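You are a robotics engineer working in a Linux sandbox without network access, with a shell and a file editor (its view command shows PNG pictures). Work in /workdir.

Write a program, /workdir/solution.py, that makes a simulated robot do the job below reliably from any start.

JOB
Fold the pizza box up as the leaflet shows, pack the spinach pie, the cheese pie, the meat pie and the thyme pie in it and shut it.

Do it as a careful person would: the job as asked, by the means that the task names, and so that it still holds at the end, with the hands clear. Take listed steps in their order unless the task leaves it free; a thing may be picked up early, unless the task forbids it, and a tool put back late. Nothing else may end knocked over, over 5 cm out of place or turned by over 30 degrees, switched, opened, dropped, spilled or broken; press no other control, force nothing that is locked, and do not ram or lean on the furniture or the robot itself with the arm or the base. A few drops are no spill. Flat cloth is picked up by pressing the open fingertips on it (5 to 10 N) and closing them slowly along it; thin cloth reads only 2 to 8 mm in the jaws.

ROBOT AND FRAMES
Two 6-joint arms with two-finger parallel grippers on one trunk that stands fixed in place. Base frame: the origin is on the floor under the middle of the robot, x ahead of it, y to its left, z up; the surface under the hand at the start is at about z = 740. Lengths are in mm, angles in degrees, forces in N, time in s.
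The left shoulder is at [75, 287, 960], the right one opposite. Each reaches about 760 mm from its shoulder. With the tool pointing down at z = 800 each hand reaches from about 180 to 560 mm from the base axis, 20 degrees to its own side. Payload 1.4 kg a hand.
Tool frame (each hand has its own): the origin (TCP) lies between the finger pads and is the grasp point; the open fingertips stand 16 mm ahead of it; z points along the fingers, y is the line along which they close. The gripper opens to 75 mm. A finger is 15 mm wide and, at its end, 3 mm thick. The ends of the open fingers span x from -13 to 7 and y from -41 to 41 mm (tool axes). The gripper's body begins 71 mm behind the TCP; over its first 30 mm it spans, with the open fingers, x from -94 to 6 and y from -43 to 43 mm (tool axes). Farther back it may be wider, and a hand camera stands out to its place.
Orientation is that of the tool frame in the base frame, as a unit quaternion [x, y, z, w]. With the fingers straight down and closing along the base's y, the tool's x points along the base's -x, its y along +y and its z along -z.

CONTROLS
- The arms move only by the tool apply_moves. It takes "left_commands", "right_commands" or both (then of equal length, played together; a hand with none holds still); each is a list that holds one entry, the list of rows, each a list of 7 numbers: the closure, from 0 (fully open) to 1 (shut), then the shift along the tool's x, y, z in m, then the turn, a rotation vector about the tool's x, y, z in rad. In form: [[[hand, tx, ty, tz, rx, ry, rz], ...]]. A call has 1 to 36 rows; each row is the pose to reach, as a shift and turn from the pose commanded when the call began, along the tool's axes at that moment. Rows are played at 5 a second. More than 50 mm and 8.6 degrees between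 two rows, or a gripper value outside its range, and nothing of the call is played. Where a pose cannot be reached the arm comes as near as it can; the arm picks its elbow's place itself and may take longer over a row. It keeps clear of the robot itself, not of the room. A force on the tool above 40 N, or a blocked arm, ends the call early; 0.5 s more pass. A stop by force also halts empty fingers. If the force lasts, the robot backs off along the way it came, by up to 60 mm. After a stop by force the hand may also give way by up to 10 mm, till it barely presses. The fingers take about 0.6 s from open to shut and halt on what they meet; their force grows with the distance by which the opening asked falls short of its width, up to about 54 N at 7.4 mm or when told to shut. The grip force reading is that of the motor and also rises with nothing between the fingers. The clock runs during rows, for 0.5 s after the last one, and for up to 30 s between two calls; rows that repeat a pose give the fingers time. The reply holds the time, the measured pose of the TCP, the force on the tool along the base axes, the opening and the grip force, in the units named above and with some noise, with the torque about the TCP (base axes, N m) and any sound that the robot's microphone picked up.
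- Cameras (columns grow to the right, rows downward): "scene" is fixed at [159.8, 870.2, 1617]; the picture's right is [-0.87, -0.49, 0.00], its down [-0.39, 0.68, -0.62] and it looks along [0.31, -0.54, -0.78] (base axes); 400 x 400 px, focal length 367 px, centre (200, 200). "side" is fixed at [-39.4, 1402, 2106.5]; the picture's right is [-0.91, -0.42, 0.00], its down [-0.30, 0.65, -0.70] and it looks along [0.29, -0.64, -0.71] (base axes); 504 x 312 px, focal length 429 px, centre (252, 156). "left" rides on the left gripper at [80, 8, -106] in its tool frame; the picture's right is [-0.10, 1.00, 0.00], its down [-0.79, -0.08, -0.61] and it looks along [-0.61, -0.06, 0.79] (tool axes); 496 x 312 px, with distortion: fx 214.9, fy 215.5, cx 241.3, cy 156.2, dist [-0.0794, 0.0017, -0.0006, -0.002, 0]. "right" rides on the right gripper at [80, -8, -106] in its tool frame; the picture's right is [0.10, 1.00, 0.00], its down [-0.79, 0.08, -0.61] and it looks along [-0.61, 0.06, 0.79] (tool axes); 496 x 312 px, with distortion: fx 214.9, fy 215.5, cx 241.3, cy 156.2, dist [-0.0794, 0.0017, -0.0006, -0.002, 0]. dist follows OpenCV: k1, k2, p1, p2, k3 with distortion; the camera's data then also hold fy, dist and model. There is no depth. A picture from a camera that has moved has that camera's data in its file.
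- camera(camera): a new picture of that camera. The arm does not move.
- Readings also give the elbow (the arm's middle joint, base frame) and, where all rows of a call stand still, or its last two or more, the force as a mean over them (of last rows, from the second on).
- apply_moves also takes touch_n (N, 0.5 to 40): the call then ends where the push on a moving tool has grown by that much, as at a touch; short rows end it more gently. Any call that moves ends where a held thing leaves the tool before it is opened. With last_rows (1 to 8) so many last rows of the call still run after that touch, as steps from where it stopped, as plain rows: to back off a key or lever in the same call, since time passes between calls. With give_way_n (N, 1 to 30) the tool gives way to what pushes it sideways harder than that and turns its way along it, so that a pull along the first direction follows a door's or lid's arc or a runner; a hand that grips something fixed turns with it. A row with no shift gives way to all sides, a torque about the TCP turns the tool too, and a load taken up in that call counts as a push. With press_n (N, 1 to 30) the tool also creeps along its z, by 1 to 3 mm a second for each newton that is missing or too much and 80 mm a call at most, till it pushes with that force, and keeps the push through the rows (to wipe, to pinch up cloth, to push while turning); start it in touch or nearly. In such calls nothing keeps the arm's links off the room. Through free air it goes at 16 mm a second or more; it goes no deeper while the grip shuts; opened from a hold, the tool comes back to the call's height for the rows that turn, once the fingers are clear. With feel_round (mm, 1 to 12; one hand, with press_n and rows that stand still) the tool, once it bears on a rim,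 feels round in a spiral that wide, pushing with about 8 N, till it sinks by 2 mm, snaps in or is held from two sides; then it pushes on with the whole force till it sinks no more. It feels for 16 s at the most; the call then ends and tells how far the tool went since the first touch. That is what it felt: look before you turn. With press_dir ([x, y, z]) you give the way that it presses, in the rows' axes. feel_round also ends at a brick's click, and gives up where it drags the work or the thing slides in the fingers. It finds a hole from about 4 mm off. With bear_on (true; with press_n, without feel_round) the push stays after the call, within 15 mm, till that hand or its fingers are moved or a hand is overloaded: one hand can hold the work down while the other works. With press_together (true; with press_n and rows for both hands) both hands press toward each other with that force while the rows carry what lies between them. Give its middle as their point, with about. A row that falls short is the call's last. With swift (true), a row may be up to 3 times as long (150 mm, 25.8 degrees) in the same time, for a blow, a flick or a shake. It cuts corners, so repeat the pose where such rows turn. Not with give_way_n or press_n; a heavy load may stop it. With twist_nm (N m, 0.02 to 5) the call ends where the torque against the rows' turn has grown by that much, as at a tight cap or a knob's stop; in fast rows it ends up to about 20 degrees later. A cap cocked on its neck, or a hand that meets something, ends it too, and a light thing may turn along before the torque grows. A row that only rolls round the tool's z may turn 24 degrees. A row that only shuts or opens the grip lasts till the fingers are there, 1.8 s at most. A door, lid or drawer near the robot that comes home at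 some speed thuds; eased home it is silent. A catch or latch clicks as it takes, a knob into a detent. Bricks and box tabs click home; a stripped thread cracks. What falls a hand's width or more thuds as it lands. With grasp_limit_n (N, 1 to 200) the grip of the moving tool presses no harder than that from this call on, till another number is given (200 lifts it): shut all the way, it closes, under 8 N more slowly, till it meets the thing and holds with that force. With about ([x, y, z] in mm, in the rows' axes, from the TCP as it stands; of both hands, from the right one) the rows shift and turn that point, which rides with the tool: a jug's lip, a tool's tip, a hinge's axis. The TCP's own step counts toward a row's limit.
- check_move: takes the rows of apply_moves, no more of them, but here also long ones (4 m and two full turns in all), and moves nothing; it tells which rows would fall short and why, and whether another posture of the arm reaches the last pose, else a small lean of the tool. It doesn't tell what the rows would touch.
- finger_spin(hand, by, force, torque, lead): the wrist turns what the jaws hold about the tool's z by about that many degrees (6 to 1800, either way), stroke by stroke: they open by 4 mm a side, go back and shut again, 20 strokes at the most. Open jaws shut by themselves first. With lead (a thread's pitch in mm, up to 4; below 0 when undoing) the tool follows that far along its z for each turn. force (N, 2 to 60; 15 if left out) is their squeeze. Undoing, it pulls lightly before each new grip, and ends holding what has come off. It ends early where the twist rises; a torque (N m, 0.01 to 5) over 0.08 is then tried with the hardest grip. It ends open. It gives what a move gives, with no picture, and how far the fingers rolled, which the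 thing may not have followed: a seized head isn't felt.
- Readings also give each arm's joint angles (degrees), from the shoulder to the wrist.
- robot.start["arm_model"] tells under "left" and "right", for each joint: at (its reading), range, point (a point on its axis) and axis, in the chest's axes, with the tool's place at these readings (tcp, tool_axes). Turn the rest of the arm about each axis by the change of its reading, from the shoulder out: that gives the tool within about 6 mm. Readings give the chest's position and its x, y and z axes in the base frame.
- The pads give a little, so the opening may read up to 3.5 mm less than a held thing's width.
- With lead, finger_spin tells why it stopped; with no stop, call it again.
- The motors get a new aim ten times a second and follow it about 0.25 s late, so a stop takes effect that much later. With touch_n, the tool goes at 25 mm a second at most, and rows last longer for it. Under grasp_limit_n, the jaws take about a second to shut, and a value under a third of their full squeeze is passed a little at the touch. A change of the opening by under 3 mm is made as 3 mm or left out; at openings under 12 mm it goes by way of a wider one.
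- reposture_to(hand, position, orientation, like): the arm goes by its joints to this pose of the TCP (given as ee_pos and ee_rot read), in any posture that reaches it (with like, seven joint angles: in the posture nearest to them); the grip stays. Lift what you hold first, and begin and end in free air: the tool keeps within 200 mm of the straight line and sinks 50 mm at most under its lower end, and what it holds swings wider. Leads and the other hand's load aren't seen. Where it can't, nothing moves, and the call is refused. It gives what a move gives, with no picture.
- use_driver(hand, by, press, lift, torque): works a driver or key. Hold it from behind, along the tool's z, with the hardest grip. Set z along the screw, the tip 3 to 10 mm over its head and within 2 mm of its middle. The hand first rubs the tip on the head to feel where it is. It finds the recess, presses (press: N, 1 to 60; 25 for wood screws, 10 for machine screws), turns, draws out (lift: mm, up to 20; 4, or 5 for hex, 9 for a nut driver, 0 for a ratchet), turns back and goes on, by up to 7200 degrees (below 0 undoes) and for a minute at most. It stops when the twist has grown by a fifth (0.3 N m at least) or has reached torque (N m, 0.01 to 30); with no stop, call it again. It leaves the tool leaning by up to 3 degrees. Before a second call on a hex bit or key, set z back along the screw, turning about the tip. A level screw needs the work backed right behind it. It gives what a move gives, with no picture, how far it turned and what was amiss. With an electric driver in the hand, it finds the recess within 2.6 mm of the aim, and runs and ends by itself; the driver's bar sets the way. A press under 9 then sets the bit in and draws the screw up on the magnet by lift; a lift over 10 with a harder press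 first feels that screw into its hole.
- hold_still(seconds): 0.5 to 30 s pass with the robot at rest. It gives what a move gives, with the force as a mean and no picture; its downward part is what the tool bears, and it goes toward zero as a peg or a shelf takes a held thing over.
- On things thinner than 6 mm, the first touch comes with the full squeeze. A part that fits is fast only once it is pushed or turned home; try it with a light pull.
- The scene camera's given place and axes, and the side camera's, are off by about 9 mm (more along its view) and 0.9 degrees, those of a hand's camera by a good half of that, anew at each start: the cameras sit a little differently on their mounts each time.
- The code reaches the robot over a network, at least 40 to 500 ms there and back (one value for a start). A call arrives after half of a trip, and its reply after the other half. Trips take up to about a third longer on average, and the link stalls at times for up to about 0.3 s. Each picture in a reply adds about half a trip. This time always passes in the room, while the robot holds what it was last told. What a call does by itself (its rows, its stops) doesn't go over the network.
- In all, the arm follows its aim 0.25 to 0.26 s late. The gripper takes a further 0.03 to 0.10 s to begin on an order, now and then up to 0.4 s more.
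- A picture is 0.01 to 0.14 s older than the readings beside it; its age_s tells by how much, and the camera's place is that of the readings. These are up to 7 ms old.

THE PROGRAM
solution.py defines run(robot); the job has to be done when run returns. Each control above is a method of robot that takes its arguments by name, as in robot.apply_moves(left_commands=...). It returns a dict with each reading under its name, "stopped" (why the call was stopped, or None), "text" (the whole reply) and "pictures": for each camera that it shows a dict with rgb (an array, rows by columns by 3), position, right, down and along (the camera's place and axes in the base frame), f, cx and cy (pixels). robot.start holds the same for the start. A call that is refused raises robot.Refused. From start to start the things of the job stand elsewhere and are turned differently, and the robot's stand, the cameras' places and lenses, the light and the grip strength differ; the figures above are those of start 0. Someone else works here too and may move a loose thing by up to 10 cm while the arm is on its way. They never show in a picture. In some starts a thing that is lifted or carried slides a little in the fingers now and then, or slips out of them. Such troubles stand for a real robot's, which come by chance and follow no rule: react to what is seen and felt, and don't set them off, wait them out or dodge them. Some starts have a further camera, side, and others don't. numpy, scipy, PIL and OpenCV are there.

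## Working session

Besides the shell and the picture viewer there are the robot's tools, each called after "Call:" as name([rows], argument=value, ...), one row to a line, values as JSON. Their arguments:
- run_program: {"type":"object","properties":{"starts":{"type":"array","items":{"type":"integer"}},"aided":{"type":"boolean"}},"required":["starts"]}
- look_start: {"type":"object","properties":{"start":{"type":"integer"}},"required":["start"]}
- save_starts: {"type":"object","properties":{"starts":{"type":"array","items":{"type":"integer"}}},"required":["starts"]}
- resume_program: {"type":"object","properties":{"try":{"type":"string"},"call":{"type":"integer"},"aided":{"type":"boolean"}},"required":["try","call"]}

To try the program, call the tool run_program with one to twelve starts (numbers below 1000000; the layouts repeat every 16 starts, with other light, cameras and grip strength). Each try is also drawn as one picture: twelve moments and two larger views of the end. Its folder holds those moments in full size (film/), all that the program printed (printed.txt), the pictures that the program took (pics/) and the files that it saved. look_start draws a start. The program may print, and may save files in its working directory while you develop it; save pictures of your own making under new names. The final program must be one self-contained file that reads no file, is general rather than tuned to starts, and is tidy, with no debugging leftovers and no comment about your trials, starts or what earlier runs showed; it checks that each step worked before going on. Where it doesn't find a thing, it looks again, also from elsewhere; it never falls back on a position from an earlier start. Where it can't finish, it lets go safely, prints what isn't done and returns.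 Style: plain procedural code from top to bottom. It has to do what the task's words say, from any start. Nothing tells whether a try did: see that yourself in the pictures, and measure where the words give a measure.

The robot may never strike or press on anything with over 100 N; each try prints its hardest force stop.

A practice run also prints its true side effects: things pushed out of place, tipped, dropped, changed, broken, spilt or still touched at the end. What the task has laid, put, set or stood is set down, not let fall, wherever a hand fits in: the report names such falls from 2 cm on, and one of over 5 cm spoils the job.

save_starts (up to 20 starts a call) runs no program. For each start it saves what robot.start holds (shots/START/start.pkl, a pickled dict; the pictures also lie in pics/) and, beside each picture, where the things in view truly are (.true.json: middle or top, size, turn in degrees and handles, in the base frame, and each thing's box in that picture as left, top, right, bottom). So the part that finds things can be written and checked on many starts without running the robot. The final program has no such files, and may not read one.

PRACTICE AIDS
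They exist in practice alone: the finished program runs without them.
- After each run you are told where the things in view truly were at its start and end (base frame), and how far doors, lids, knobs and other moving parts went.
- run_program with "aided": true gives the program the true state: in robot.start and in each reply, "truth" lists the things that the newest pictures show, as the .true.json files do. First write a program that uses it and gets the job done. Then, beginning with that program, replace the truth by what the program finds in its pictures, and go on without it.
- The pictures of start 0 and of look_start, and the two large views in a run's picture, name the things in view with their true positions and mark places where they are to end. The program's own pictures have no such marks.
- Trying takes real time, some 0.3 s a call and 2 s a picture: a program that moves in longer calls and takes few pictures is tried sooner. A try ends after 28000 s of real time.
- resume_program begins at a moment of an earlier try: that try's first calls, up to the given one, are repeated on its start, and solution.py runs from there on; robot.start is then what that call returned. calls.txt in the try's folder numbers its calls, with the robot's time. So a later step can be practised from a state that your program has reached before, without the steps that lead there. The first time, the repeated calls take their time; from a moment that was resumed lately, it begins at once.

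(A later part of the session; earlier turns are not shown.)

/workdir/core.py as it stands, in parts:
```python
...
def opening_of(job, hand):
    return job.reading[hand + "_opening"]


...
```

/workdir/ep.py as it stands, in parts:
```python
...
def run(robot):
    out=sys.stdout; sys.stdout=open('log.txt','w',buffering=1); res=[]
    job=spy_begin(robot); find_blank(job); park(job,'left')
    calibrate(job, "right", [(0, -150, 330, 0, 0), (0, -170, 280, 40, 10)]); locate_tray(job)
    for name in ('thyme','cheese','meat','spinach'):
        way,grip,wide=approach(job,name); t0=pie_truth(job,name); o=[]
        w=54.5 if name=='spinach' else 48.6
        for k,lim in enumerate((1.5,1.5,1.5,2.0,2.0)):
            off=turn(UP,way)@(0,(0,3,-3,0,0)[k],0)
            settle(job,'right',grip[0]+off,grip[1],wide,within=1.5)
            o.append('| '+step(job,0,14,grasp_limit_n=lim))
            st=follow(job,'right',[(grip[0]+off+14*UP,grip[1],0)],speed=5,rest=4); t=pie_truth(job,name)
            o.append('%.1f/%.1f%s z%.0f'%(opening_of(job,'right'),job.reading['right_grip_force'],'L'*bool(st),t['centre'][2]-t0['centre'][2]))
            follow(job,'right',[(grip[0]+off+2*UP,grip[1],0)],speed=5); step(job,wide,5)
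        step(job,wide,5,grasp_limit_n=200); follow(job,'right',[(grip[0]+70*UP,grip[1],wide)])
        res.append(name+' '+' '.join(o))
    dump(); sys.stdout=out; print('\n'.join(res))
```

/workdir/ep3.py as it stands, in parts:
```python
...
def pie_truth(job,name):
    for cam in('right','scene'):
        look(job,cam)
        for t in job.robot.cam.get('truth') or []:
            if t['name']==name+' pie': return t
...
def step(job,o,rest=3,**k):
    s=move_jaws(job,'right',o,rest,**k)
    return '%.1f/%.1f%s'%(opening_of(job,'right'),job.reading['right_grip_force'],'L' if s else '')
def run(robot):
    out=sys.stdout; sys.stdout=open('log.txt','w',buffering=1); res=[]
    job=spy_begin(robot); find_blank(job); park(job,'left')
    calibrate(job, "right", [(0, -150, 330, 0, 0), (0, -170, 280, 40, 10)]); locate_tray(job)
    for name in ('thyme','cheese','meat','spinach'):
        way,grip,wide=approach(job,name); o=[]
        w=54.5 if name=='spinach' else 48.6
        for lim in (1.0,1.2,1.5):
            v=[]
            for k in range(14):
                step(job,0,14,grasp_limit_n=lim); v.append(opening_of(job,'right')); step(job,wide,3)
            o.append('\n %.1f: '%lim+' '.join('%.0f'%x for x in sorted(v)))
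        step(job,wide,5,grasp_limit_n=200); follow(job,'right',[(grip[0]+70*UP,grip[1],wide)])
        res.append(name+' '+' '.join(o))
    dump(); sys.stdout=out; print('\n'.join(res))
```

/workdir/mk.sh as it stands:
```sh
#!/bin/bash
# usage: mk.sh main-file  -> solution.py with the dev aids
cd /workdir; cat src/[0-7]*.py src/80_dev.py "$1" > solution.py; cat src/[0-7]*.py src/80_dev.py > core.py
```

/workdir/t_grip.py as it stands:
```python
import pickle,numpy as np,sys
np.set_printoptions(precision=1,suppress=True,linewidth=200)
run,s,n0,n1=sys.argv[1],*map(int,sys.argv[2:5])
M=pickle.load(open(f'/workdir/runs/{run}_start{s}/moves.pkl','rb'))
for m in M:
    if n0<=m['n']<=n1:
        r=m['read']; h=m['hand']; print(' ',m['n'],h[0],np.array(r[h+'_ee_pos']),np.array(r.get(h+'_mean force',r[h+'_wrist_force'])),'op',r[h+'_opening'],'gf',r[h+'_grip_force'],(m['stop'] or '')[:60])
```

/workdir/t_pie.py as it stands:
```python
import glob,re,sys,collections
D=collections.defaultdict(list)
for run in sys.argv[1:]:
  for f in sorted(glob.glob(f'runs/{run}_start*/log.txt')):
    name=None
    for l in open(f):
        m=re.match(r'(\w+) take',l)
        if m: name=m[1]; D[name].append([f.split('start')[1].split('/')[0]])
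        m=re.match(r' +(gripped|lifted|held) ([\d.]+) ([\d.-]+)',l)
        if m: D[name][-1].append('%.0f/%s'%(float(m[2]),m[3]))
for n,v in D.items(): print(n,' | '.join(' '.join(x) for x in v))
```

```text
truly, at the start (base frame, mm): pizza box middle [417.0, 198.0, 741.0], turned 7.0 degrees; spinach pie middle [574.0, -129.0, 754.0], turned -25.0 degrees; pizza box inside top [416.0, 199.0, 743.0], turned 7.0 degrees; cheese pie middle [683.0, -93.0, 753.0], turned 147.0 degrees; meat pie middle [640.0, -171.0, 753.0], turned -34.0 degrees; thyme pie middle [615.0, -55.0, 753.0], turned -21.0 degrees; pizza box left side middle [294.0, 183.0, 741.0], turned to 0.0 degrees (shut 90.0, open 0.0); pizza box left front ear middle [310.0, 56.0, 741.0], turned to -0.0 degrees (shut 90.0, open 0.0); pizza box inner wall middle [439.0, 12.0, 741.0], turned to 0.0 degrees (shut 90.0, open 0.0); pizza box left back ear middle [279.0, 309.0, 741.0], turned to 0.0 degrees (shut 90.0, open 0.0); pizza box front wall middle [432.0, 70.0, 741.0], turned to -0.0 degrees (shut 90.0, open 0.0); pizza box wall top middle [436.0, 41.0, 741.0], turned to -0.0 degrees (shut 90.0, open 0.0); pizza box back wall middle [401.0, 325.0, 741.0], turned to -0.0 degrees (shut 90.0, open 0.0); small baking tin middle [627.0, -113.0, 746.0], turned -29.0 degrees; pizza box right side middle [539.0, 213.0, 741.0], turned to 0.0 degrees (shut 90.0, open 0.0); pizza box right front ear middle [554.0, 86.0, 741.0], turned to -0.0 degrees (shut 90.0, open 0.0)
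truly, at the end (base frame, mm): pizza box middle [378.0, 121.0, 741.0], turned 6.0 degrees; spinach pie middle [403.0, 158.0, 753.0], turned 51.0 degrees; pizza box inside top [378.0, 123.0, 743.0], turned 6.0 degrees; cheese pie middle [334.0, 153.0, 752.0], turned -175.0 degrees; meat pie middle [411.0, 84.0, 752.0], turned 50.0 degrees; thyme pie middle [336.0, 71.0, 752.0], turned 69.0 degrees; pizza box back wall middle [368.0, 223.0, 768.0], turned to 87.7 degrees (shut 90.0, open 0.0); pizza box left back ear middle [301.0, 212.0, 768.0], turned to 89.5 degrees (shut 90.0, open 0.0); pizza box right back ear middle [435.0, 226.0, 768.0], turned to 89.5 degrees (shut 90.0, open 0.0); pizza box lid middle [378.0, 128.0, 792.0], turned to 93.8 degrees (shut 90.0, open 0.0); pizza box left lid wing middle [286.0, 115.0, 771.0], turned to 89.2 degrees (shut 90.0, open 0.0); pizza box right lid wing middle [469.0, 134.0, 771.0], turned to 90.9 degrees (shut 90.0, open 0.0); pizza box left side middle [282.0, 111.0, 768.0], turned to 89.6 degrees (shut 90.0, open 0.0); pizza box right side middle [474.0, 131.0, 768.0], turned to 89.6 degrees (shut 90.0, open 0.0); red tin middle [460.0, -680.0, 760.0], turned -96.0 degrees; pizza box wall top middle [389.0, 23.0, 794.0], turned to 90.6 degrees (shut 90.0, open 0.0)
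truly, parts that move: pizza box left side turns from 90 (shut) to 0 (open) degrees: 0 at the start, 0 to 138 on the way, 89.6 at the end; pizza box left front ear turns from 90 (shut) to 0 (open) degrees: -0 at the start, -5.1 to 145.2 on the way, 89.6 at the end; pizza box inner wall turns from 90 (shut) to 0 (open) degrees: 0 at the start, 0 to 109.8 on the way, 88.6 at the end; pizza box left back ear turns from 90 (shut) to 0 (open) degrees: 0 at the start, -5.2 to 145.1 on the way, 89.5 at the end; pizza box front wall turns from 90 (shut) to 0 (open) degrees: -0 at the start, -0.4 to 90.5 on the way, 89.5 at the end; pizza box wall top turns from 90 (shut) to 0 (open) degrees: -0 at the start, -0.3 to 96.6 on the way, 90.6 at the end; pizza box back wall turns from 90 (shut) to 0 (open) degrees: -0 at the start, -2 to 87.7 on the way, 87.7 at the end; pizza box right side turns from 90 (shut) to 0 (open) degrees: 0 at the start, 0 to 143.7 on the way, 89.6 at the end
0 1 2 3 4 5 6 7 8 9 10

start 139: the program ran to its end; ended at 1557 s after 1268 calls; force stops 0; side effects: none; picture: runs/080_start139/film.png
truly, at the start (base frame, mm): pizza box middle [491.0, 208.0, 741.0], turned 3.0 degrees; spinach pie middle [532.0, -212.0, 754.0], turned 84.0 degrees; pizza box inside top [491.0, 210.0, 743.0], turned 3.0 degrees; cheese pie middle [462.0, -120.0, 753.0], turned -104.0 degrees; meat pie middle [551.0, -135.0, 753.0], turned 75.0 degrees; thyme pie middle [449.0, -197.0, 753.0], turned 88.0 degrees; small baking tin middle [500.0, -166.0, 746.0], turned 80.0 degrees; pizza box left front ear middle [376.0, 73.0, 741.0], turned to -0.0 degrees (shut 90.0, open 0.0); pizza box left side middle [368.0, 201.0, 741.0], turned to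 0.0 degrees (shut 90.0, open 0.0); pizza box inner wall middle [502.0, 21.0, 741.0], turned to 0.0 degrees (shut 90.0, open 0.0); pizza box wall top middle [501.0, 50.0, 741.0], turned to -0.0 degrees (shut 90.0, open 0.0); pizza box front wall middle [499.0, 80.0, 741.0], turned to -0.0 degrees (shut 90.0, open 0.0); pizza box left back ear middle [361.0, 328.0, 741.0], turned to 0.0 degrees (shut 90.0, open 0.0); pizza box back wall middle [484.0, 336.0, 741.0], turned to -0.0 degrees (shut 90.0, open 0.0); pizza box right front ear middle [622.0, 88.0, 741.0], turned to -0.0 degrees (shut 90.0, open 0.0)
truly, at the end (base frame, mm): pizza box middle [400.0, 125.0, 741.0], turned 7.0 degrees; spinach pie middle [425.0, 164.0, 753.0], turned 52.0 degrees; pizza box inside top [400.0, 126.0, 743.0], turned 7.0 degrees; cheese pie middle [355.0, 157.0, 752.0], turned -83.0 degrees; meat pie middle [434.0, 91.0, 752.0], turned 51.0 degrees; pizza box back wall middle [387.0, 227.0, 768.0], turned to 87.7 degrees (shut 90.0, open 0.0); pizza box left back ear middle [321.0, 214.0, 768.0], turned to 89.5 degrees (shut 90.0, open 0.0); pizza box right back ear middle [455.0, 231.0, 768.0], turned to 89.5 degrees (shut 90.0, open 0.0); pizza box lid middle [399.0, 132.0, 792.0], turned to 93.9 degrees (shut 90.0, open 0.0); small baking tin middle [505.0, -172.0, 746.0], turned 79.0 degrees; pizza box left lid wing middle [308.0, 118.0, 771.0], turned to 89.5 degrees (shut 90.0, open 0.0); pizza box right lid wing middle [491.0, 140.0, 771.0], turned to 89.1 degrees (shut 90.0, open 0.0); pizza box left side middle [304.0, 113.0, 768.0], turned to 89.7 degrees (shut 90.0, open 0.0); pizza box right side middle [496.0, 136.0, 768.0], turned to 89.7 degrees (shut 90.0, open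 0.0); pizza box wall top middle [412.0, 27.0, 794.0], turned to 94.5 degrees (shut 90.0, open 0.0); red tin middle [460.0, -730.0, 760.0], turned -96.0 degrees
truly, parts that move: pizza box left front ear turns from 90 (shut) to 0 (open) degrees: -0 at the start, -6.3 to 145.2 on the way, 89.6 at the end; pizza box left side turns from 90 (shut) to 0 (open) degrees: 0 at the start, 0 to 138.7 on the way, 89.7 at the end; pizza box inner wall turns from 90 (shut) to 0 (open) degrees: 0 at the start, 0 to 99.4 on the way, 84.8 at the end; pizza box wall top turns from 90 (shut) to 0 (open) degrees: -0 at the start, -0.3 to 97 on the way, 94.5 at the end; pizza box front wall turns from 90 (shut) to 0 (open) degrees: -0 at the start, -0.1 to 90.5 on the way, 89.5 at the end; pizza box left back ear turns from 90 (shut) to 0 (open) degrees: 0 at the start, -6.4 to 144.7 on the way, 89.5 at the end; pizza box back wall turns from 90 (shut) to 0 (open) degrees: -0 at the start, -0.6 to 87.7 on the way, 87.7 at the end; pizza box right front ear turns from 90 (shut) to 0 (open) degrees: -0 at the start, -39.2 to 145.6 on the way, 89.6 at the end
0 1 2 3 4 5 6 7 8 9 10

start 140: the program ran to its end; ended at 1572 s after 1230 calls; force stops 0; side effects: none; picture: runs/080_start140/film.png
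truly, at the start (base frame, mm): pizza box middle [424.0, 150.0, 741.0], turned 8.0 degrees; spinach pie middle [377.0, -192.0, 754.0], turned -163.0 degrees; pizza box inside top [423.0, 152.0, 743.0], turned 8.0 degrees; cheese pie middle [320.0, -292.0, 753.0], turned 9.0 degrees; meat pie middle [300.0, -205.0, 753.0], turned -172.0 degrees; thyme pie middle [396.0, -275.0, 753.0], turned -159.0 degrees; pizza box left side middle [302.0, 133.0, 741.0], turned to 0.0 degrees (shut 90.0, open 0.0); pizza box left front ear middle [320.0, 7.0, 741.0], turned to -0.0 degrees (shut 90.0, open 0.0); small baking tin middle [348.0, -240.0, 746.0], turned -167.0 degrees; pizza box front wall middle [442.0, 23.0, 741.0], turned to -0.0 degrees (shut 90.0, open 0.0); pizza box left back ear middle [284.0, 259.0, 741.0], turned to 0.0 degrees (shut 90.0, open 0.0); pizza box wall top middle [446.0, -6.0, 741.0], turned to -0.0 degrees (shut 90.0, open 0.0); pizza box inner wall middle [450.0, -35.0, 741.0], turned to 0.0 degrees (shut 90.0, open 0.0); pizza box back wall middle [406.0, 277.0, 741.0], turned to -0.0 degrees (shut 90.0, open 0.0); pizza box right side middle [546.0, 167.0, 741.0], turned to 0.0 degrees (shut 90.0, open 0.0); pizza box right front ear middle [563.0, 41.0, 741.0], turned to -0.0 degrees (shut 90.0, open 0.0)
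truly, at the end (base frame, mm): pizza box middle [380.0, 119.0, 741.0], turned 7.0 degrees; spinach pie middle [404.0, 158.0, 753.0], turned -129.0 degrees; pizza box inside top [380.0, 121.0, 743.0], turned 7.0 degrees; cheese pie middle [332.0, 148.0, 752.0], turned 60.0 degrees; meat pie middle [412.0, 85.0, 752.0], turned -129.0 degrees; thyme pie middle [341.0, 76.0, 752.0], turned -108.0 degrees; small baking tin middle [347.0, -240.0, 746.0], turned -167.0 degrees; pizza box back wall middle [368.0, 221.0, 768.0], turned to 87.7 degrees (shut 90.0, open 0.0); pizza box left back ear middle [302.0, 209.0, 768.0], turned to 89.5 degrees (shut 90.0, open 0.0); pizza box right back ear middle [436.0, 224.0, 768.0], turned to 89.5 degrees (shut 90.0, open 0.0); pizza box lid middle [379.0, 126.0, 792.0], turned to 93.5 degrees (shut 90.0, open 0.0); pizza box left lid wing middle [288.0, 112.0, 771.0], turned to 89.7 degrees (shut 90.0, open 0.0); pizza box right lid wing middle [471.0, 133.0, 771.0], turned to 89.1 degrees (shut 90.0, open 0.0); pizza box left side middle [284.0, 108.0, 768.0], turned to 89.6 degrees (shut 90.0, open 0.0); pizza box right side middle [476.0, 130.0, 768.0], turned to 89.6 degrees (shut 90.0, open 0.0); box leaflet middle [702.0, 257.0, 873.0], turned -82.0 degrees
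truly, parts that move: pizza box left side turns from 90 (shut) to 0 (open) degrees: 0 at the start, 0 to 138.9 on the way, 89.6 at the end; pizza box left front ear turns from 90 (shut) to 0 (open) degrees: -0 at the start, -6.5 to 145.4 on the way, 89.6 at the end; pizza box front wall turns from 90 (shut) to 0 (open) degrees: -0 at the start, -0.4 to 90.5 on the way, 89.5 at the end; pizza box left back ear turns from 90 (shut) to 0 (open) degrees: 0 at the start, -6.6 to 145.1 on the way, 89.5 at the end; pizza box wall top turns from 90 (shut) to 0 (open) degrees: -0 at the start, -0.3 to 97 on the way, 93.6 at the end; pizza box inner wall turns from 90 (shut) to 0 (open) degrees: 0 at the start, -0.1 to 109.8 on the way, 85.6 at the end; pizza box back wall turns from 90 (shut) to 0 (open) degrees: -0 at the start, -1.2 to 87.7 on the way, 87.7 at the end; pizza box right side turns from 90 (shut) to 0 (open) degrees: 0 at the start, 0 to 148.4 on the way, 89.6 at the end
0 1 2 3 4 5 6 7 8 9 10

start 141: the program ran to its end; ended at 1500 s after 1211 calls; force stops 0; side effects: none; picture: runs/080_start141/film.png
truly, at the start (base frame, mm): pizza box middle [506.0, 153.0, 741.0], turned 3.0 degrees; spinach pie middle [376.0, -278.0, 754.0], turned -66.0 degrees; pizza box inside top [506.0, 155.0, 743.0], turned 3.0 degrees; cheese pie middle [482.0, -323.0, 753.0], turned 106.0 degrees; meat pie middle [398.0, -353.0, 753.0], turned -75.0 degrees; thyme pie middle [456.0, -249.0, 753.0], turned -62.0 degrees; small baking tin middle [427.0, -301.0, 746.0], turned -70.0 degrees; pizza box left front ear middle [391.0, 19.0, 741.0], turned to -0.0 degrees (shut 90.0, open 0.0); pizza box left side middle [383.0, 146.0, 741.0], turned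 to 0.0 degrees (shut 90.0, open 0.0); pizza box front wall middle [513.0, 25.0, 741.0], turned to -0.0 degrees (shut 90.0, open 0.0); pizza box wall top middle [515.0, -5.0, 741.0], turned to -0.0 degrees (shut 90.0, open 0.0); pizza box left back ear middle [376.0, 273.0, 741.0], turned to 0.0 degrees (shut 90.0, open 0.0); pizza box inner wall middle [517.0, -34.0, 741.0], turned to 0.0 degrees (shut 90.0, open 0.0); pizza box back wall middle [498.0, 281.0, 741.0], turned to -0.0 degrees (shut 90.0, open 0.0); pizza box right front ear middle [636.0, 33.0, 741.0], turned to -0.0 degrees (shut 90.0, open 0.0); pizza box right side middle [629.0, 160.0, 741.0], turned to 0.0 degrees (shut 90.0, open 0.0)
truly, at the end (base frame, mm): pizza box middle [405.0, 128.0, 741.0], turned 8.0 degrees; spinach pie middle [427.0, 163.0, 753.0], turned 53.0 degrees; pizza box inside top [405.0, 129.0, 743.0], turned 8.0 degrees; cheese pie middle [355.0, 153.0, 752.0], turned -171.0 degrees; meat pie middle [440.0, 93.0, 752.0], turned -38.0 degrees; thyme pie middle [370.0, 85.0, 752.0], turned 21.0 degrees; small baking tin middle [427.0, -301.0, 746.0], turned -70.0 degrees; pizza box back wall middle [391.0, 229.0, 768.0], turned to 87.7 degrees (shut 90.0, open 0.0); pizza box left back ear middle [325.0, 216.0, 768.0], turned to 89.5 degrees (shut 90.0, open 0.0); pizza box right back ear middle [459.0, 235.0, 768.0], turned to 89.5 degrees (shut 90.0, open 0.0); pizza box lid middle [404.0, 135.0, 792.0], turned to 93.5 degrees (shut 90.0, open 0.0); pizza box left lid wing middle [314.0, 119.0, 771.0], turned to 89.9 degrees (shut 90.0, open 0.0); pizza box right lid wing middle [497.0, 144.0, 771.0], turned to 88.1 degrees (shut 90.0, open 0.0); pizza box left side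 middle [310.0, 114.0, 768.0], turned to 89.6 degrees (shut 90.0, open 0.0); pizza box right side middle [501.0, 141.0, 768.0], turned to 89.6 degrees (shut 90.0, open 0.0); pizza box wall top middle [419.0, 30.0, 794.0], turned to 93.2 degrees (shut 90.0, open 0.0)
truly, parts that move: pizza box left front ear turns from 90 (shut) to 0 (open) degrees: -0 at the start, -6.1 to 145.3 on the way, 89.6 at the end; pizza box left side turns from 90 (shut) to 0 (open) degrees: 0 at the start, 0 to 138.6 on the way, 89.6 at the end; pizza box front wall turns from 90 (shut) to 0 (open) degrees: -0 at the start, -0.3 to 90.5 on the way, 89.5 at the end; pizza box wall top turns from 90 (shut) to 0 (open) degrees: -0 at the start, -0.3 to 97.7 on the way, 93.2 at the end; pizza box left back ear turns from 90 (shut) to 0 (open) degrees: 0 at the start, -6.3 to 144.4 on the way, 89.5 at the end; pizza box inner wall turns from 90 (shut) to 0 (open) degrees: 0 at the start, 0 to 111.4 on the way, 86 at the end; pizza box back wall turns from 90 (shut) to 0 (open) degrees: -0 at the start, -2 to 87.7 on the way, 87.7 at the end; pizza box right front ear turns from 90 (shut) to 0 (open) degrees: -0 at the start, -37.3 to 145.7 on the way, 89.6 at the end
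0 1 2 3 4 5 6 7 8 9 10

start 142: the program ran to its end; ended at 1650 s after 1289 calls; force stops 0; side effects: none; picture: runs/080_start142/film.png
truly, at the start (base frame, mm): pizza box middle [477.0, 48.0, 741.0], turned 11.0 degrees; spinach pie middle [433.0, -307.0, 754.0], turned -36.0 degrees; pizza box inside top [477.0, 49.0, 743.0], turned 11.0 degrees; cheese pie middle [547.0, -293.0, 753.0], turned 136.0 degrees; meat pie middle [489.0, -361.0, 753.0], turned -45.0 degrees; thyme pie middle [488.0, -242.0, 753.0], turned -32.0 degrees; pizza box left side middle [356.0, 25.0, 741.0], turned to 0.0 degrees (shut 90.0, open 0.0); pizza box left front ear middle [380.0, -100.0, 741.0], turned to -0.0 degrees (shut 90.0, open 0.0); pizza box left back ear middle [333.0, 150.0, 741.0], turned to 0.0 degrees (shut 90.0, open 0.0); pizza box front wall middle [501.0, -78.0, 741.0], turned to -0.0 degrees (shut 90.0, open 0.0); pizza box wall top middle [506.0, -108.0, 741.0], turned to -0.0 degrees (shut 90.0, open 0.0); pizza box back wall middle [453.0, 174.0, 741.0], turned to -0.0 degrees (shut 90.0, open 0.0); pizza box inner wall middle [512.0, -137.0, 741.0], turned to 0.0 degrees (shut 90.0, open 0.0); small baking tin middle [488.0, -302.0, 746.0], turned -40.0 degrees; pizza box left lid wing middle [319.0, 277.0, 741.0], turned to 0.0 degrees (shut 90.0, open 0.0); pizza box right side middle [598.0, 70.0, 741.0], turned to 0.0 degrees (shut 90.0, open 0.0)
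truly, at the end (base frame, mm): pizza box middle [392.0, 126.0, 741.0], turned 9.0 degrees; spinach pie middle [414.0, 168.0, 753.0], turned 59.0 degrees; pizza box inside top [392.0, 128.0, 743.0], turned 9.0 degrees; cheese pie middle [346.0, 163.0, 752.0], turned -171.0 degrees; meat pie middle [428.0, 100.0, 752.0], turned 54.0 degrees; thyme pie middle [357.0, 89.0, 752.0], turned 22.0 degrees; pizza box back wall middle [376.0, 227.0, 768.0], turned to 87.7 degrees (shut 90.0, open 0.0); small baking tin middle [488.0, -302.0, 746.0], turned -40.0 degrees; pizza box left back ear middle [310.0, 213.0, 768.0], turned to 89.5 degrees (shut 90.0, open 0.0); pizza box right back ear middle [443.0, 234.0, 768.0], turned to 89.5 degrees (shut 90.0, open 0.0); pizza box lid middle [391.0, 133.0, 792.0], turned to 94.0 degrees (shut 90.0, open 0.0); pizza box right lid wing middle [482.0, 144.0, 770.0], turned to 90.5 degrees (shut 90.0, open 0.0); pizza box left lid wing middle [300.0, 116.0, 770.0], turned to 89.5 degrees (shut 90.0, open 0.0); pizza box left side middle [297.0, 111.0, 768.0], turned to 89.7 degrees (shut 90.0, open 0.0); pizza box right side middle [488.0, 141.0, 768.0], turned to 89.7 degrees (shut 90.0, open 0.0); pizza box wall top middle [407.0, 29.0, 794.0], turned to 93.9 degrees (shut 90.0, open 0.0)
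truly, parts that move: pizza box left side turns from 90 (shut) to 0 (open) degrees: 0 at the start, 0 to 140 on the way, 89.7 at the end; pizza box left front ear turns from 90 (shut) to 0 (open) degrees: -0 at the start, -8.3 to 145.1 on the way, 89.6 at the end; pizza box left back ear turns from 90 (shut) to 0 (open) degrees: 0 at the start, -8.5 to 144.9 on the way, 89.5 at the end; pizza box front wall turns from 90 (shut) to 0 (open) degrees: -0 at the start, -0.3 to 90.5 on the way, 89.5 at the end; pizza box wall top turns from 90 (shut) to 0 (open) degrees: -0 at the start, -0.3 to 96.4 on the way, 93.9 at the end; pizza box back wall turns from 90 (shut) to 0 (open) degrees: -0 at the start, -1 to 87.7 on the way, 87.7 at the end; pizza box inner wall turns from 90 (shut) to 0 (open) degrees: 0 at the start, 0 to 107.9 on the way, 85.4 at the end; pizza box left lid wing turns from 90 (shut) to 0 (open) degrees: 0 at the start, 0 to 160.3 on the way, 89.5 at the end
0 1 2 3 4 5 6 7 8 9 10

start 143: the program ran to its end; ended at 1755 s after 1249 calls; force stops 0; side effects: none; picture: runs/080_start143/film.png
truly, at the start (base frame, mm): pizza box middle [445.0, 303.0, 741.0], turned 9.0 degrees; spinach pie middle [423.0, -107.0, 754.0], turned -16.0 degrees; pizza box inside top [444.0, 304.0, 743.0], turned 9.0 degrees; cheese pie middle [525.0, -54.0, 753.0], turned 156.0 degrees; meat pie middle [495.0, -139.0, 753.0], turned -25.0 degrees; thyme pie middle [452.0, -28.0, 753.0], turned -12.0 degrees; pizza box left side middle [323.0, 283.0, 741.0], turned to 0.0 degrees (shut 90.0, open 0.0); pizza box left front ear middle [344.0, 157.0, 741.0], turned to -0.0 degrees (shut 90.0, open 0.0); pizza box front wall middle [465.0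, 176.0, 741.0], turned to -0.0 degrees (shut 90.0, open 0.0); pizza box wall top middle [470.0, 146.0, 741.0], turned to -0.0 degrees (shut 90.0, open 0.0); pizza box inner wall middle [475.0, 117.0, 741.0], turned to 0.0 degrees (shut 90.0, open 0.0); pizza box left back ear middle [303.0, 409.0, 741.0], turned to 0.0 degrees (shut 90.0, open 0.0); pizza box back wall middle [424.0, 429.0, 741.0], turned to -0.0 degrees (shut 90.0, open 0.0); pizza box right side middle [566.0, 322.0, 741.0], turned to 0.0 degrees (shut 90.0, open 0.0); pizza box right front ear middle [587.0, 196.0, 741.0], turned to -0.0 degrees (shut 90.0, open 0.0); pizza box right back ear middle [546.0, 448.0, 741.0], turned to 0.0 degrees (shut 90.0, open 0.0)
truly, at the end (base frame, mm): pizza box middle [400.0, 153.0, 741.0], turned 7.0 degrees; spinach pie middle [424.0, 192.0, 753.0], turned 55.0 degrees; pizza box inside top [400.0, 155.0, 743.0], turned 7.0 degrees; cheese pie middle [353.0, 183.0, 752.0], turned 149.0 degrees; pizza box back wall middle [389.0, 255.0, 768.0], turned to 87.7 degrees (shut 90.0, open 0.0); pizza box left back ear middle [322.0, 244.0, 768.0], turned to 89.5 degrees (shut 90.0, open 0.0); pizza box right back ear middle [456.0, 259.0, 768.0], turned to 89.5 degrees (shut 90.0, open 0.0); pizza box lid middle [399.0, 160.0, 793.0], turned to 93.2 degrees (shut 90.0, open 0.0); pizza box left lid wing middle [308.0, 147.0, 772.0], turned to 89.4 degrees (shut 90.0, open 0.0); pizza box left side middle [304.0, 142.0, 768.0], turned to 89.6 degrees (shut 90.0, open 0.0); pizza box right lid wing middle [491.0, 168.0, 772.0], turned to 90.2 degrees (shut 90.0, open 0.0); pizza box right side middle [496.0, 164.0, 768.0], turned to 89.6 degrees (shut 90.0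, open 0.0); pizza box wall top middle [412.0, 56.0, 795.0], turned to 90.4 degrees (shut 90.0, open 0.0); pizza box lid flap middle [411.0, 64.0, 769.0], turned to 86.6 degrees (shut 90.0, open 0.0); small baking tin middle [473.0, -83.0, 746.0], turned -20.0 degrees; red tin middle [510.0, -680.0, 760.0], turned -96.0 degrees
truly, parts that move: pizza box left side turns from 90 (shut) to 0 (open) degrees: 0 at the start, 0 to 137.9 on the way, 89.6 at the end; pizza box left front ear turns from 90 (shut) to 0 (open) degrees: -0 at the start, -4.9 to 144.9 on the way, 89.6 at the end; pizza box front wall turns from 90 (shut) to 0 (open) degrees: -0 at the start, -0.5 to 90.5 on the way, 89.5 at the end; pizza box wall top turns from 90 (shut) to 0 (open) degrees: -0 at the start, -0.3 to 97.2 on the way, 90.4 at the end; pizza box inner wall turns from 90 (shut) to 0 (open) degrees: 0 at the start, 0 to 108.8 on the way, 88.8 at the end; pizza box left back ear turns from 90 (shut) to 0 (open) degrees: 0 at the start, -5 to 145.2 on the way, 89.5 at the end; pizza box back wall turns from 90 (shut) to 0 (open) degrees: -0 at the start, -1.1 to 87.7 on the way, 87.7 at the end; pizza box right side turns from 90 (shut) to 0 (open) degrees: 0 at the start, 0 to 142.7 on the way, 89.6 at the end
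0 1 2 3 F(the front wall is out of reach) 4 5 6 7 8 9 10
```

```bash
cd /workdir && cp -r src bak/src_run80; python3 t_pie.py 080; grep -n -B6 -A8 "FAILED" runs/080_start143/log.txt | cut -c1-210
```

```text
spinach 132 53/1.6 53/0.9 53/1.3 | 133 53/2.3 53/2.1 54/2.0 | 134 52/2.1 52/2.0 52/2.3 | 135 51/2.8 51/2.9 51/3.0 | 136 52/2.4 52/2.7 52/2.1 | 137 53/1.7 53/1.5 53/1.2 | 138 52/1.9 52/1.5 52/1.4 | 139 53/1.4 53/1.4 53/1.0 | 140 52/2.2 52/1.7 52/2.1 | 141 53/2.0 53/2.0 53/1.9 | 142 52/3.0 52/2.8 52/3.2 | 143 52/1.4 52/1.7 52/2.2
cheese 132 49/1.4 43/5.1 43/4.8 43/4.7 | 133 49/1.5 49/1.0 44/2.9 44/3.5 44/3.3 | 134 46/2.1 46/2.0 46/1.7 | 135 49/1.4 46/2.6 46/2.7 46/2.5 | 136 46/2.2 46/2.4 46/2.1 | 137 49/0.6 49/1.6 43/4.2 43/4.4 43/4.6 | 138 45/2.9 45/2.7 45/2.4 | 139 49/0.8 46/2.7 46/2.8 46/2.9 | 140 44/3.4 44/2.7 44/3.1 | 141 45/2.8 45/2.7 45/2.3 | 142 45/2.8 45/2.9 45/3.0 | 143 49/1.3 50/0.9 45/3.3 45/3.1 45/3.2
meat 132 46/2.0 46/2.2 46/1.7 | 133 46/2.5 46/2.5 46/2.1 | 134 46/2.9 46/2.6 46/2.8 | 135 45/3.1 45/3.4 45/3.2 | 136 46/1.9 46/2.6 46/2.7 | 137 46/2.2 46/2.4 46/1.7 | 138 48/1.7 46/2.9 46/2.5 46/1.6 | 139 47/2.5 47/2.0 47/2.5 | 140 44/3.5 44/3.6 44/3.8 | 141 44/3.4 44/3.6 44/3.7 | 142 44/3.7 44/3.3 44/3.7 | 143 41/4.7 41/4.8 41/5.0
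thyme 132 46/2.5 46/2.7 46/2.3 | 133 44/3.3 44/3.1 44/3.1 | 134 48/1.7 48/1.4 48/1.4 | 135 45/2.7 45/3.4 45/2.9 | 136 49/1.0 46/3.2 46/3.8 46/2.9 | 137 49/1.0 49/0.7 50/0.4 46/3.0 46/2.2 46/1.9 | 138 48/1.1 48/1.5 24/0.0 | 138 45/2.6 45/2.5 45/2.2 | 139 49/0.9 46/3.0 46/2.6 46/2.3 | 140 49/0.7 50/0.9 45/2.7 45/3.0 45/3.2 | 141 49/1.2 49/0.5 40/6.3 41/5.6 42/5.7 | 142 46/2.1 46/3.1 46/2.1 | 143 49/1.2 44/3.6 44/3.2 44/2.9
27-#511 fold the ears in est [399.1 278.6   2. ] fs=87 ns=84 ffe=88 nfe=87 fbe=86 nbe=87 sh 1.00
28-      T:  |
29-== kept 511 3 t=710
30-shift ('near side', 40, 1) [385. 276.   6.] [385.7 277.3   5.5]
31-roll None 0.18530427702325156 -0.07605609876501801 None
32-Could not roll the front wall over: the front wall is out of reach.
33:FAILED the front wall is out of reach ['fold_front', 'roll_front']
34-== kept 537 failed
35-#549 backed off est [385.8 273.1   5.6] fs=87 ns=87 ffe=88 nfe=87 fbe=86 nbe=87 sh 1.00
36-      T:  |
37-   fit ('scene',) 0.74/0 1.00/15304 1.00/15309 0.80/11010 0.73/2594 0.73/3067 0.79/-553
38-roll (22, -1, 28) 1.061998811123722 -2.3302755453685573 2.5031520191494714
39-   touch 0.8
40-   plumb 0.1
41-#585 plan [-75.6  76.5] 56 tip [-18.4 -71.3  88. ] lag [13  3 21] F [ 0 -3  3] op 56.1 T: 
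```

View /workdir/runs/080_start137/film.png

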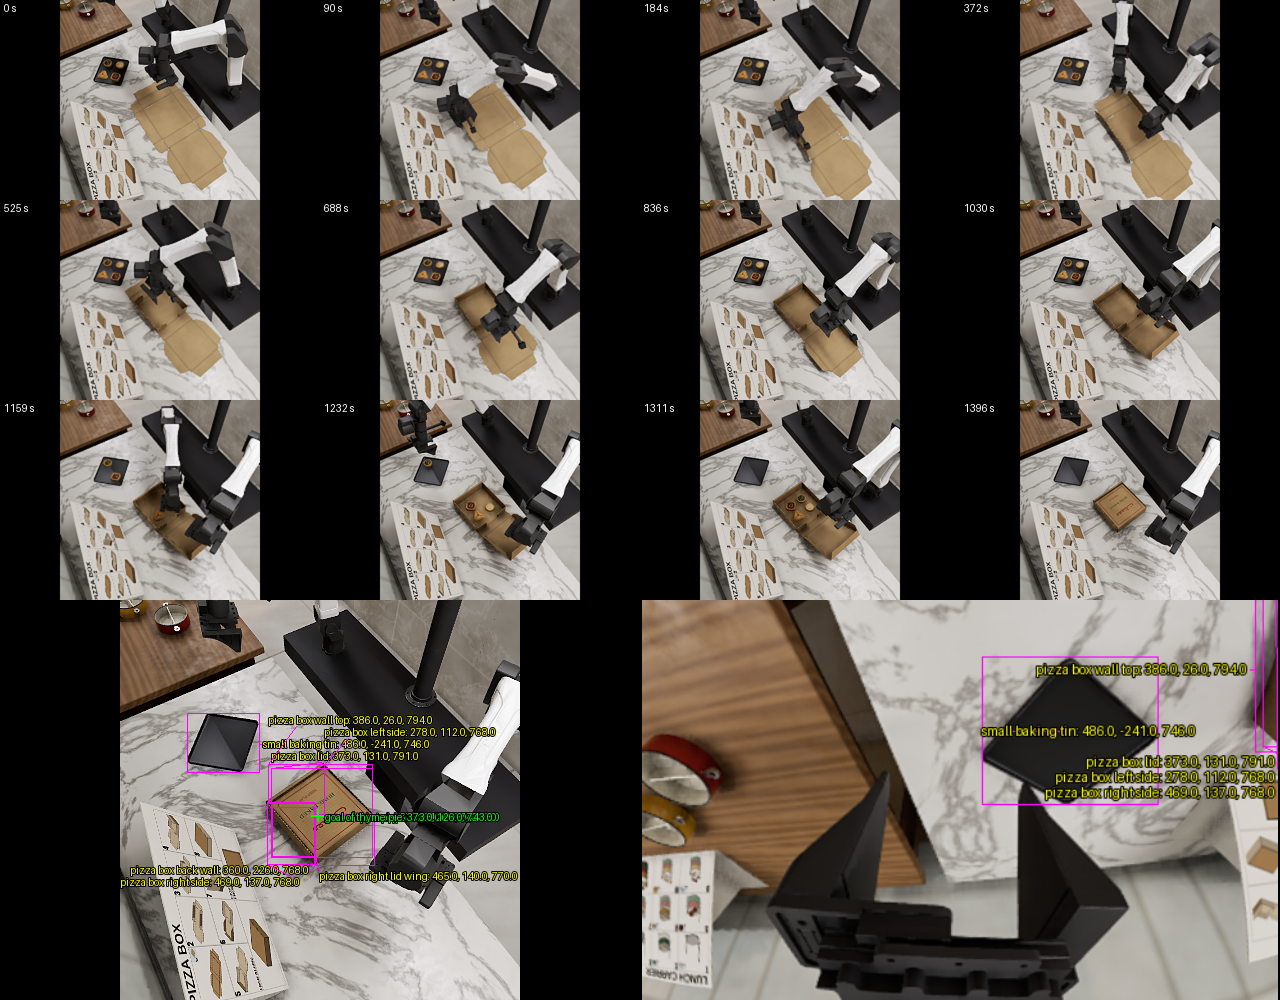

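```bash
cd /workdir && grep -A12 "^thyme take" runs/080_start138/log.txt | cut -c1-150 | head -16; python3 - <<'E'
s=open('/workdir/ep.py').read()
a=s.index("        for k,lim in enumerate(")
b=s.index("        step(job,wide,5,grasp_limit_n=200)")
s=s[:a]+'''        for w0 in ((63,66,67,69,70) if name!='spinach' else (69,71,72.5,74)):
            v=[]
            for k in range(8):
                step(job,w0,3); step(job,0,12,grasp_limit_n=1.3); v.append(opening_of(job,'right'))
            o.append('\\n %.0f: '%w0+' '.join('%.1f'%x for x in sorted(v)))
'''+s[b:]
s=s.replace("; t0=pie_truth(job,name)","").replace("('thyme','cheese','meat','spinach')","('thyme','meat','spinach')")
open('/workdir/ep3.py','w').write(s)
E
./mk.sh ep3.py
```

```text
thyme take 0 22 [-1.  3.  0.] 0.87 put 51 16 [-42. -38.]
   touch 0.0
   gripped 47.9 1.1
   lifted 47.9 1.5
   #1045 row 12 (right hand): the held thing left the tool
   held 24.1 0.0
thyme take 330 34 [-3. -2.  0.] 0.48 put 51 16 [-42. -38.]
   touch 4.6
   gripped 45.2 2.6
   lifted 45.2 2.5
   held 45.2 2.2
   packed [-50.2 -47.2] []
#1100 pack the pies est [387.1 117.9   6.3] fs=91 ns=91 ffe=87 nfe=87 fbe=85 nbe=87 front=91 top=84 inner=95 back=30 lid=-6 fw=92 nw=92 flap=86 sh 0.9
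      T:  |
== kept 1100 7 t=1433
guard (0, 1, 62, 10)
```

Call:
run_program(starts=[141], aided=true)

```text
start 141: the program ran to its end; ended at 805 s after 561 calls; force stops 0; side effects: none; picture: runs/081_start141/film.png
truly, at the start (base frame, mm): pizza box middle [506.0, 153.0, 741.0], turned 3.0 degrees; spinach pie middle [376.0, -278.0, 754.0], turned -66.0 degrees; pizza box inside top [506.0, 155.0, 743.0], turned 3.0 degrees; cheese pie middle [482.0, -323.0, 753.0], turned 106.0 degrees; meat pie middle [398.0, -353.0, 753.0], turned -75.0 degrees; thyme pie middle [456.0, -249.0, 753.0], turned -62.0 degrees; small baking tin middle [427.0, -301.0, 746.0], turned -70.0 degrees; pizza box left front ear middle [391.0, 19.0, 741.0], turned to -0.0 degrees (shut 90.0, open 0.0); pizza box left side middle [383.0, 146.0, 741.0], turned to 0.0 degrees (shut 90.0, open 0.0); pizza box front wall middle [513.0, 25.0, 741.0], turned to -0.0 degrees (shut 90.0, open 0.0); pizza box wall top middle [515.0, -5.0, 741.0], turned to -0.0 degrees (shut 90.0, open 0.0); pizza box left back ear middle [376.0, 273.0, 741.0], turned to 0.0 degrees (shut 90.0, open 0.0); pizza box inner wall middle [517.0, -34.0, 741.0], turned to 0.0 degrees (shut 90.0, open 0.0); pizza box back wall middle [498.0, 281.0, 741.0], turned to -0.0 degrees (shut 90.0, open 0.0); pizza box right front ear middle [636.0, 33.0, 741.0], turned to -0.0 degrees (shut 90.0, open 0.0); pizza box right side middle [629.0, 160.0, 741.0], turned to 0.0 degrees (shut 90.0, open 0.0)
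truly, at the end (base frame, mm): pizza box middle [506.0, 153.0, 741.0], turned 3.0 degrees; spinach pie middle [383.0, -278.0, 754.0], turned -65.0 degrees; pizza box inside top [506.0, 155.0, 743.0], turned 3.0 degrees; cheese pie middle [483.0, -323.0, 753.0], turned 106.0 degrees; meat pie middle [400.0, -355.0, 753.0], turned -74.0 degrees; thyme pie middle [456.0, -250.0, 753.0], turned -62.0 degrees; small baking tin middle [427.0, -301.0, 746.0], turned -70.0 degrees; pizza box left lid wing middle [378.0, 401.0, 741.0], turned to 0.0 degrees (shut 90.0, open 0.0); pizza box lid middle [491.0, 404.0, 741.0], turned to 0.0 degrees (shut 90.0, open 0.0); pizza box left back ear middle [376.0, 273.0, 741.0], turned to 0.0 degrees (shut 90.0, open 0.0); pizza box lid flap middle [484.0, 522.0, 741.0], turned to 0.0 degrees (shut 90.0, open 0.0); pizza box back wall middle [498.0, 281.0, 741.0], turned to -0.0 degrees (shut 90.0, open 0.0); pizza box inner wall middle [517.0, -34.0, 741.0], turned to 0.0 degrees (shut 90.0, open 0.0); pizza box left front ear middle [391.0, 19.0, 741.0], turned to -0.0 degrees (shut 90.0, open 0.0); pizza box wall top middle [515.0, -5.0, 741.0], turned to -0.0 degrees (shut 90.0, open 0.0); pizza box right lid wing middle [604.0, 414.0, 741.0], turned to 0.0 degrees (shut 90.0, open 0.0)
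truly, parts that move: pizza box left front ear turns from 90 (shut) to 0 (open) degrees: -0 at the start, -0 to -0 on the way, -0 at the end; pizza box left side turns from 90 (shut) to 0 (open) degrees: 0 at the start, 0 to 0 on the way, 0 at the end; pizza box front wall turns from 90 (shut) to 0 (open) degrees: -0 at the start, -0 to -0 on the way, -0 at the end; pizza box wall top turns from 90 (shut) to 0 (open) degrees: -0 at the start, -0 to -0 on the way, -0 at the end; pizza box left back ear turns from 90 (shut) to 0 (open) degrees: 0 at the start, 0 to 0 on the way, 0 at the end; pizza box inner wall turns from 90 (shut) to 0 (open) degrees: 0 at the start, 0 to 0 on the way, 0 at the end; pizza box back wall turns from 90 (shut) to 0 (open) degrees: -0 at the start, -0 to -0 on the way, -0 at the end; pizza box right front ear turns from 90 (shut) to 0 (open) degrees: -0 at the start, -0 to -0 on the way, -0 at the end
thyme 
 63: 45.2 45.2 45.2 45.6 45.6 45.6 45.6 45.9 
 66: 42.8 45.2 45.2 47.3 47.6 47.6 47.6 47.9 
 67: 45.9 45.9 47.3 47.6 47.9 49.3 49.3 49.6 
 69: 45.2 45.2 45.6 45.9 46.2 47.6 47.6 47.6 
 70: 45.2 45.9 47.3 47.6 47.6 47.9 49.3 49.3
meat 
 63: 45.9 46.2 46.2 46.6 46.6 47.3 47.3 47.9 
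 66: 46.2 46.2 46.6 46.6 46.6 46.9 47.3 47.6 
 67: 43.9 44.2 44.2 45.6 45.9 47.3 47.9 49.0 
 69: 46.6 46.9 46.9 47.3 47.3 47.3 47.6 47.6 
 70: 44.2 45.6 45.9 45.9 47.3 47.3 49.0 49.0
spinach 
 69: 49.0 51.0 51.3 51.7 51.7 51.7 52.0 52.7 
 71: 51.7 51.7 51.7 51.7 54.1 54.1 54.7 55.1 
 72: 49.0 51.7 52.0 52.0 52.4 52.4 52.4 52.7 
 74: 51.3 52.0 54.1 54.4 54.4 54.4 54.7 54.7
```

```bash
cd /workdir && python3 t_grip.py 080 138 1038 1075 | cut -c1-130 | head -14; cat runs/080_start138/printed.txt | tail -3; grep -n -i "slip\|fall\|fell\|drop\|thud" runs/080_start138/{calls,log,printed}.txt | cut -c1-200 | head
```

```text
  1039 r [ 564.2 -110.2  764.2] [-1.3 -1.6  0.3] op 67.7 gf 0.0 
  1041 r [ 563.3 -109.7  762.7] [ 0.3  0.1 -0.1] op 47.9 gf 1.1 
  1043 r [ 558.6 -112.5  769.1] [-0.3 -0.3 -0.4] op 47.9 gf 1.5 
  1045 r [507.5 -71.7 801.1] [-3.2 -1.8  0.1] op 24.1 gf 0.0 stopped in row 12 (right hand): the held thing left the tool
  1047 r [506.5 -73.3 811.3] [ 0.7 -0.7  0. ] op 0.0 gf 44.7 
  1050 r [454.6 -98.2 899.3] [-0.   0.2 -0. ] op 75.1 gf 0.1 
  1053 r [ 485.1 -192.2  944.5] [-0.6 -0.5 -0.8] op 75.1 gf 0.1 
  1056 r [ 515.8 -183.2  899.5] [-1.8 -0.7 -0.5] op 75.1 gf 0.0 
  1059 r [527.9 -79.3 831.8] [-2.6 -1.8 -0.3] op 75.1 gf 0.0 
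  1062 r [526.2 -80.5 789.2] [-0.2  0.  -0.1] op 68.0 gf 0.0 
  1064 r [523.7 -83.  783. ] [ 1.  -0.5 -0.2] op 68.0 gf 0.0 
  1066 r [524.3 -82.5 784.5] [-0.3 -1.   0.3] op 68.0 gf 0.0 
  1068 r [525.  -81.9 771.7] [-0.2 -0.1  0.4] op 68.0 gf 0.1 
  1070 r [523.8 -82.6 766.1] [-0.1  0.   1.5] op 68.0 gf 0.1 
0 1 2 3 4 5 6 7 8 9 10
```

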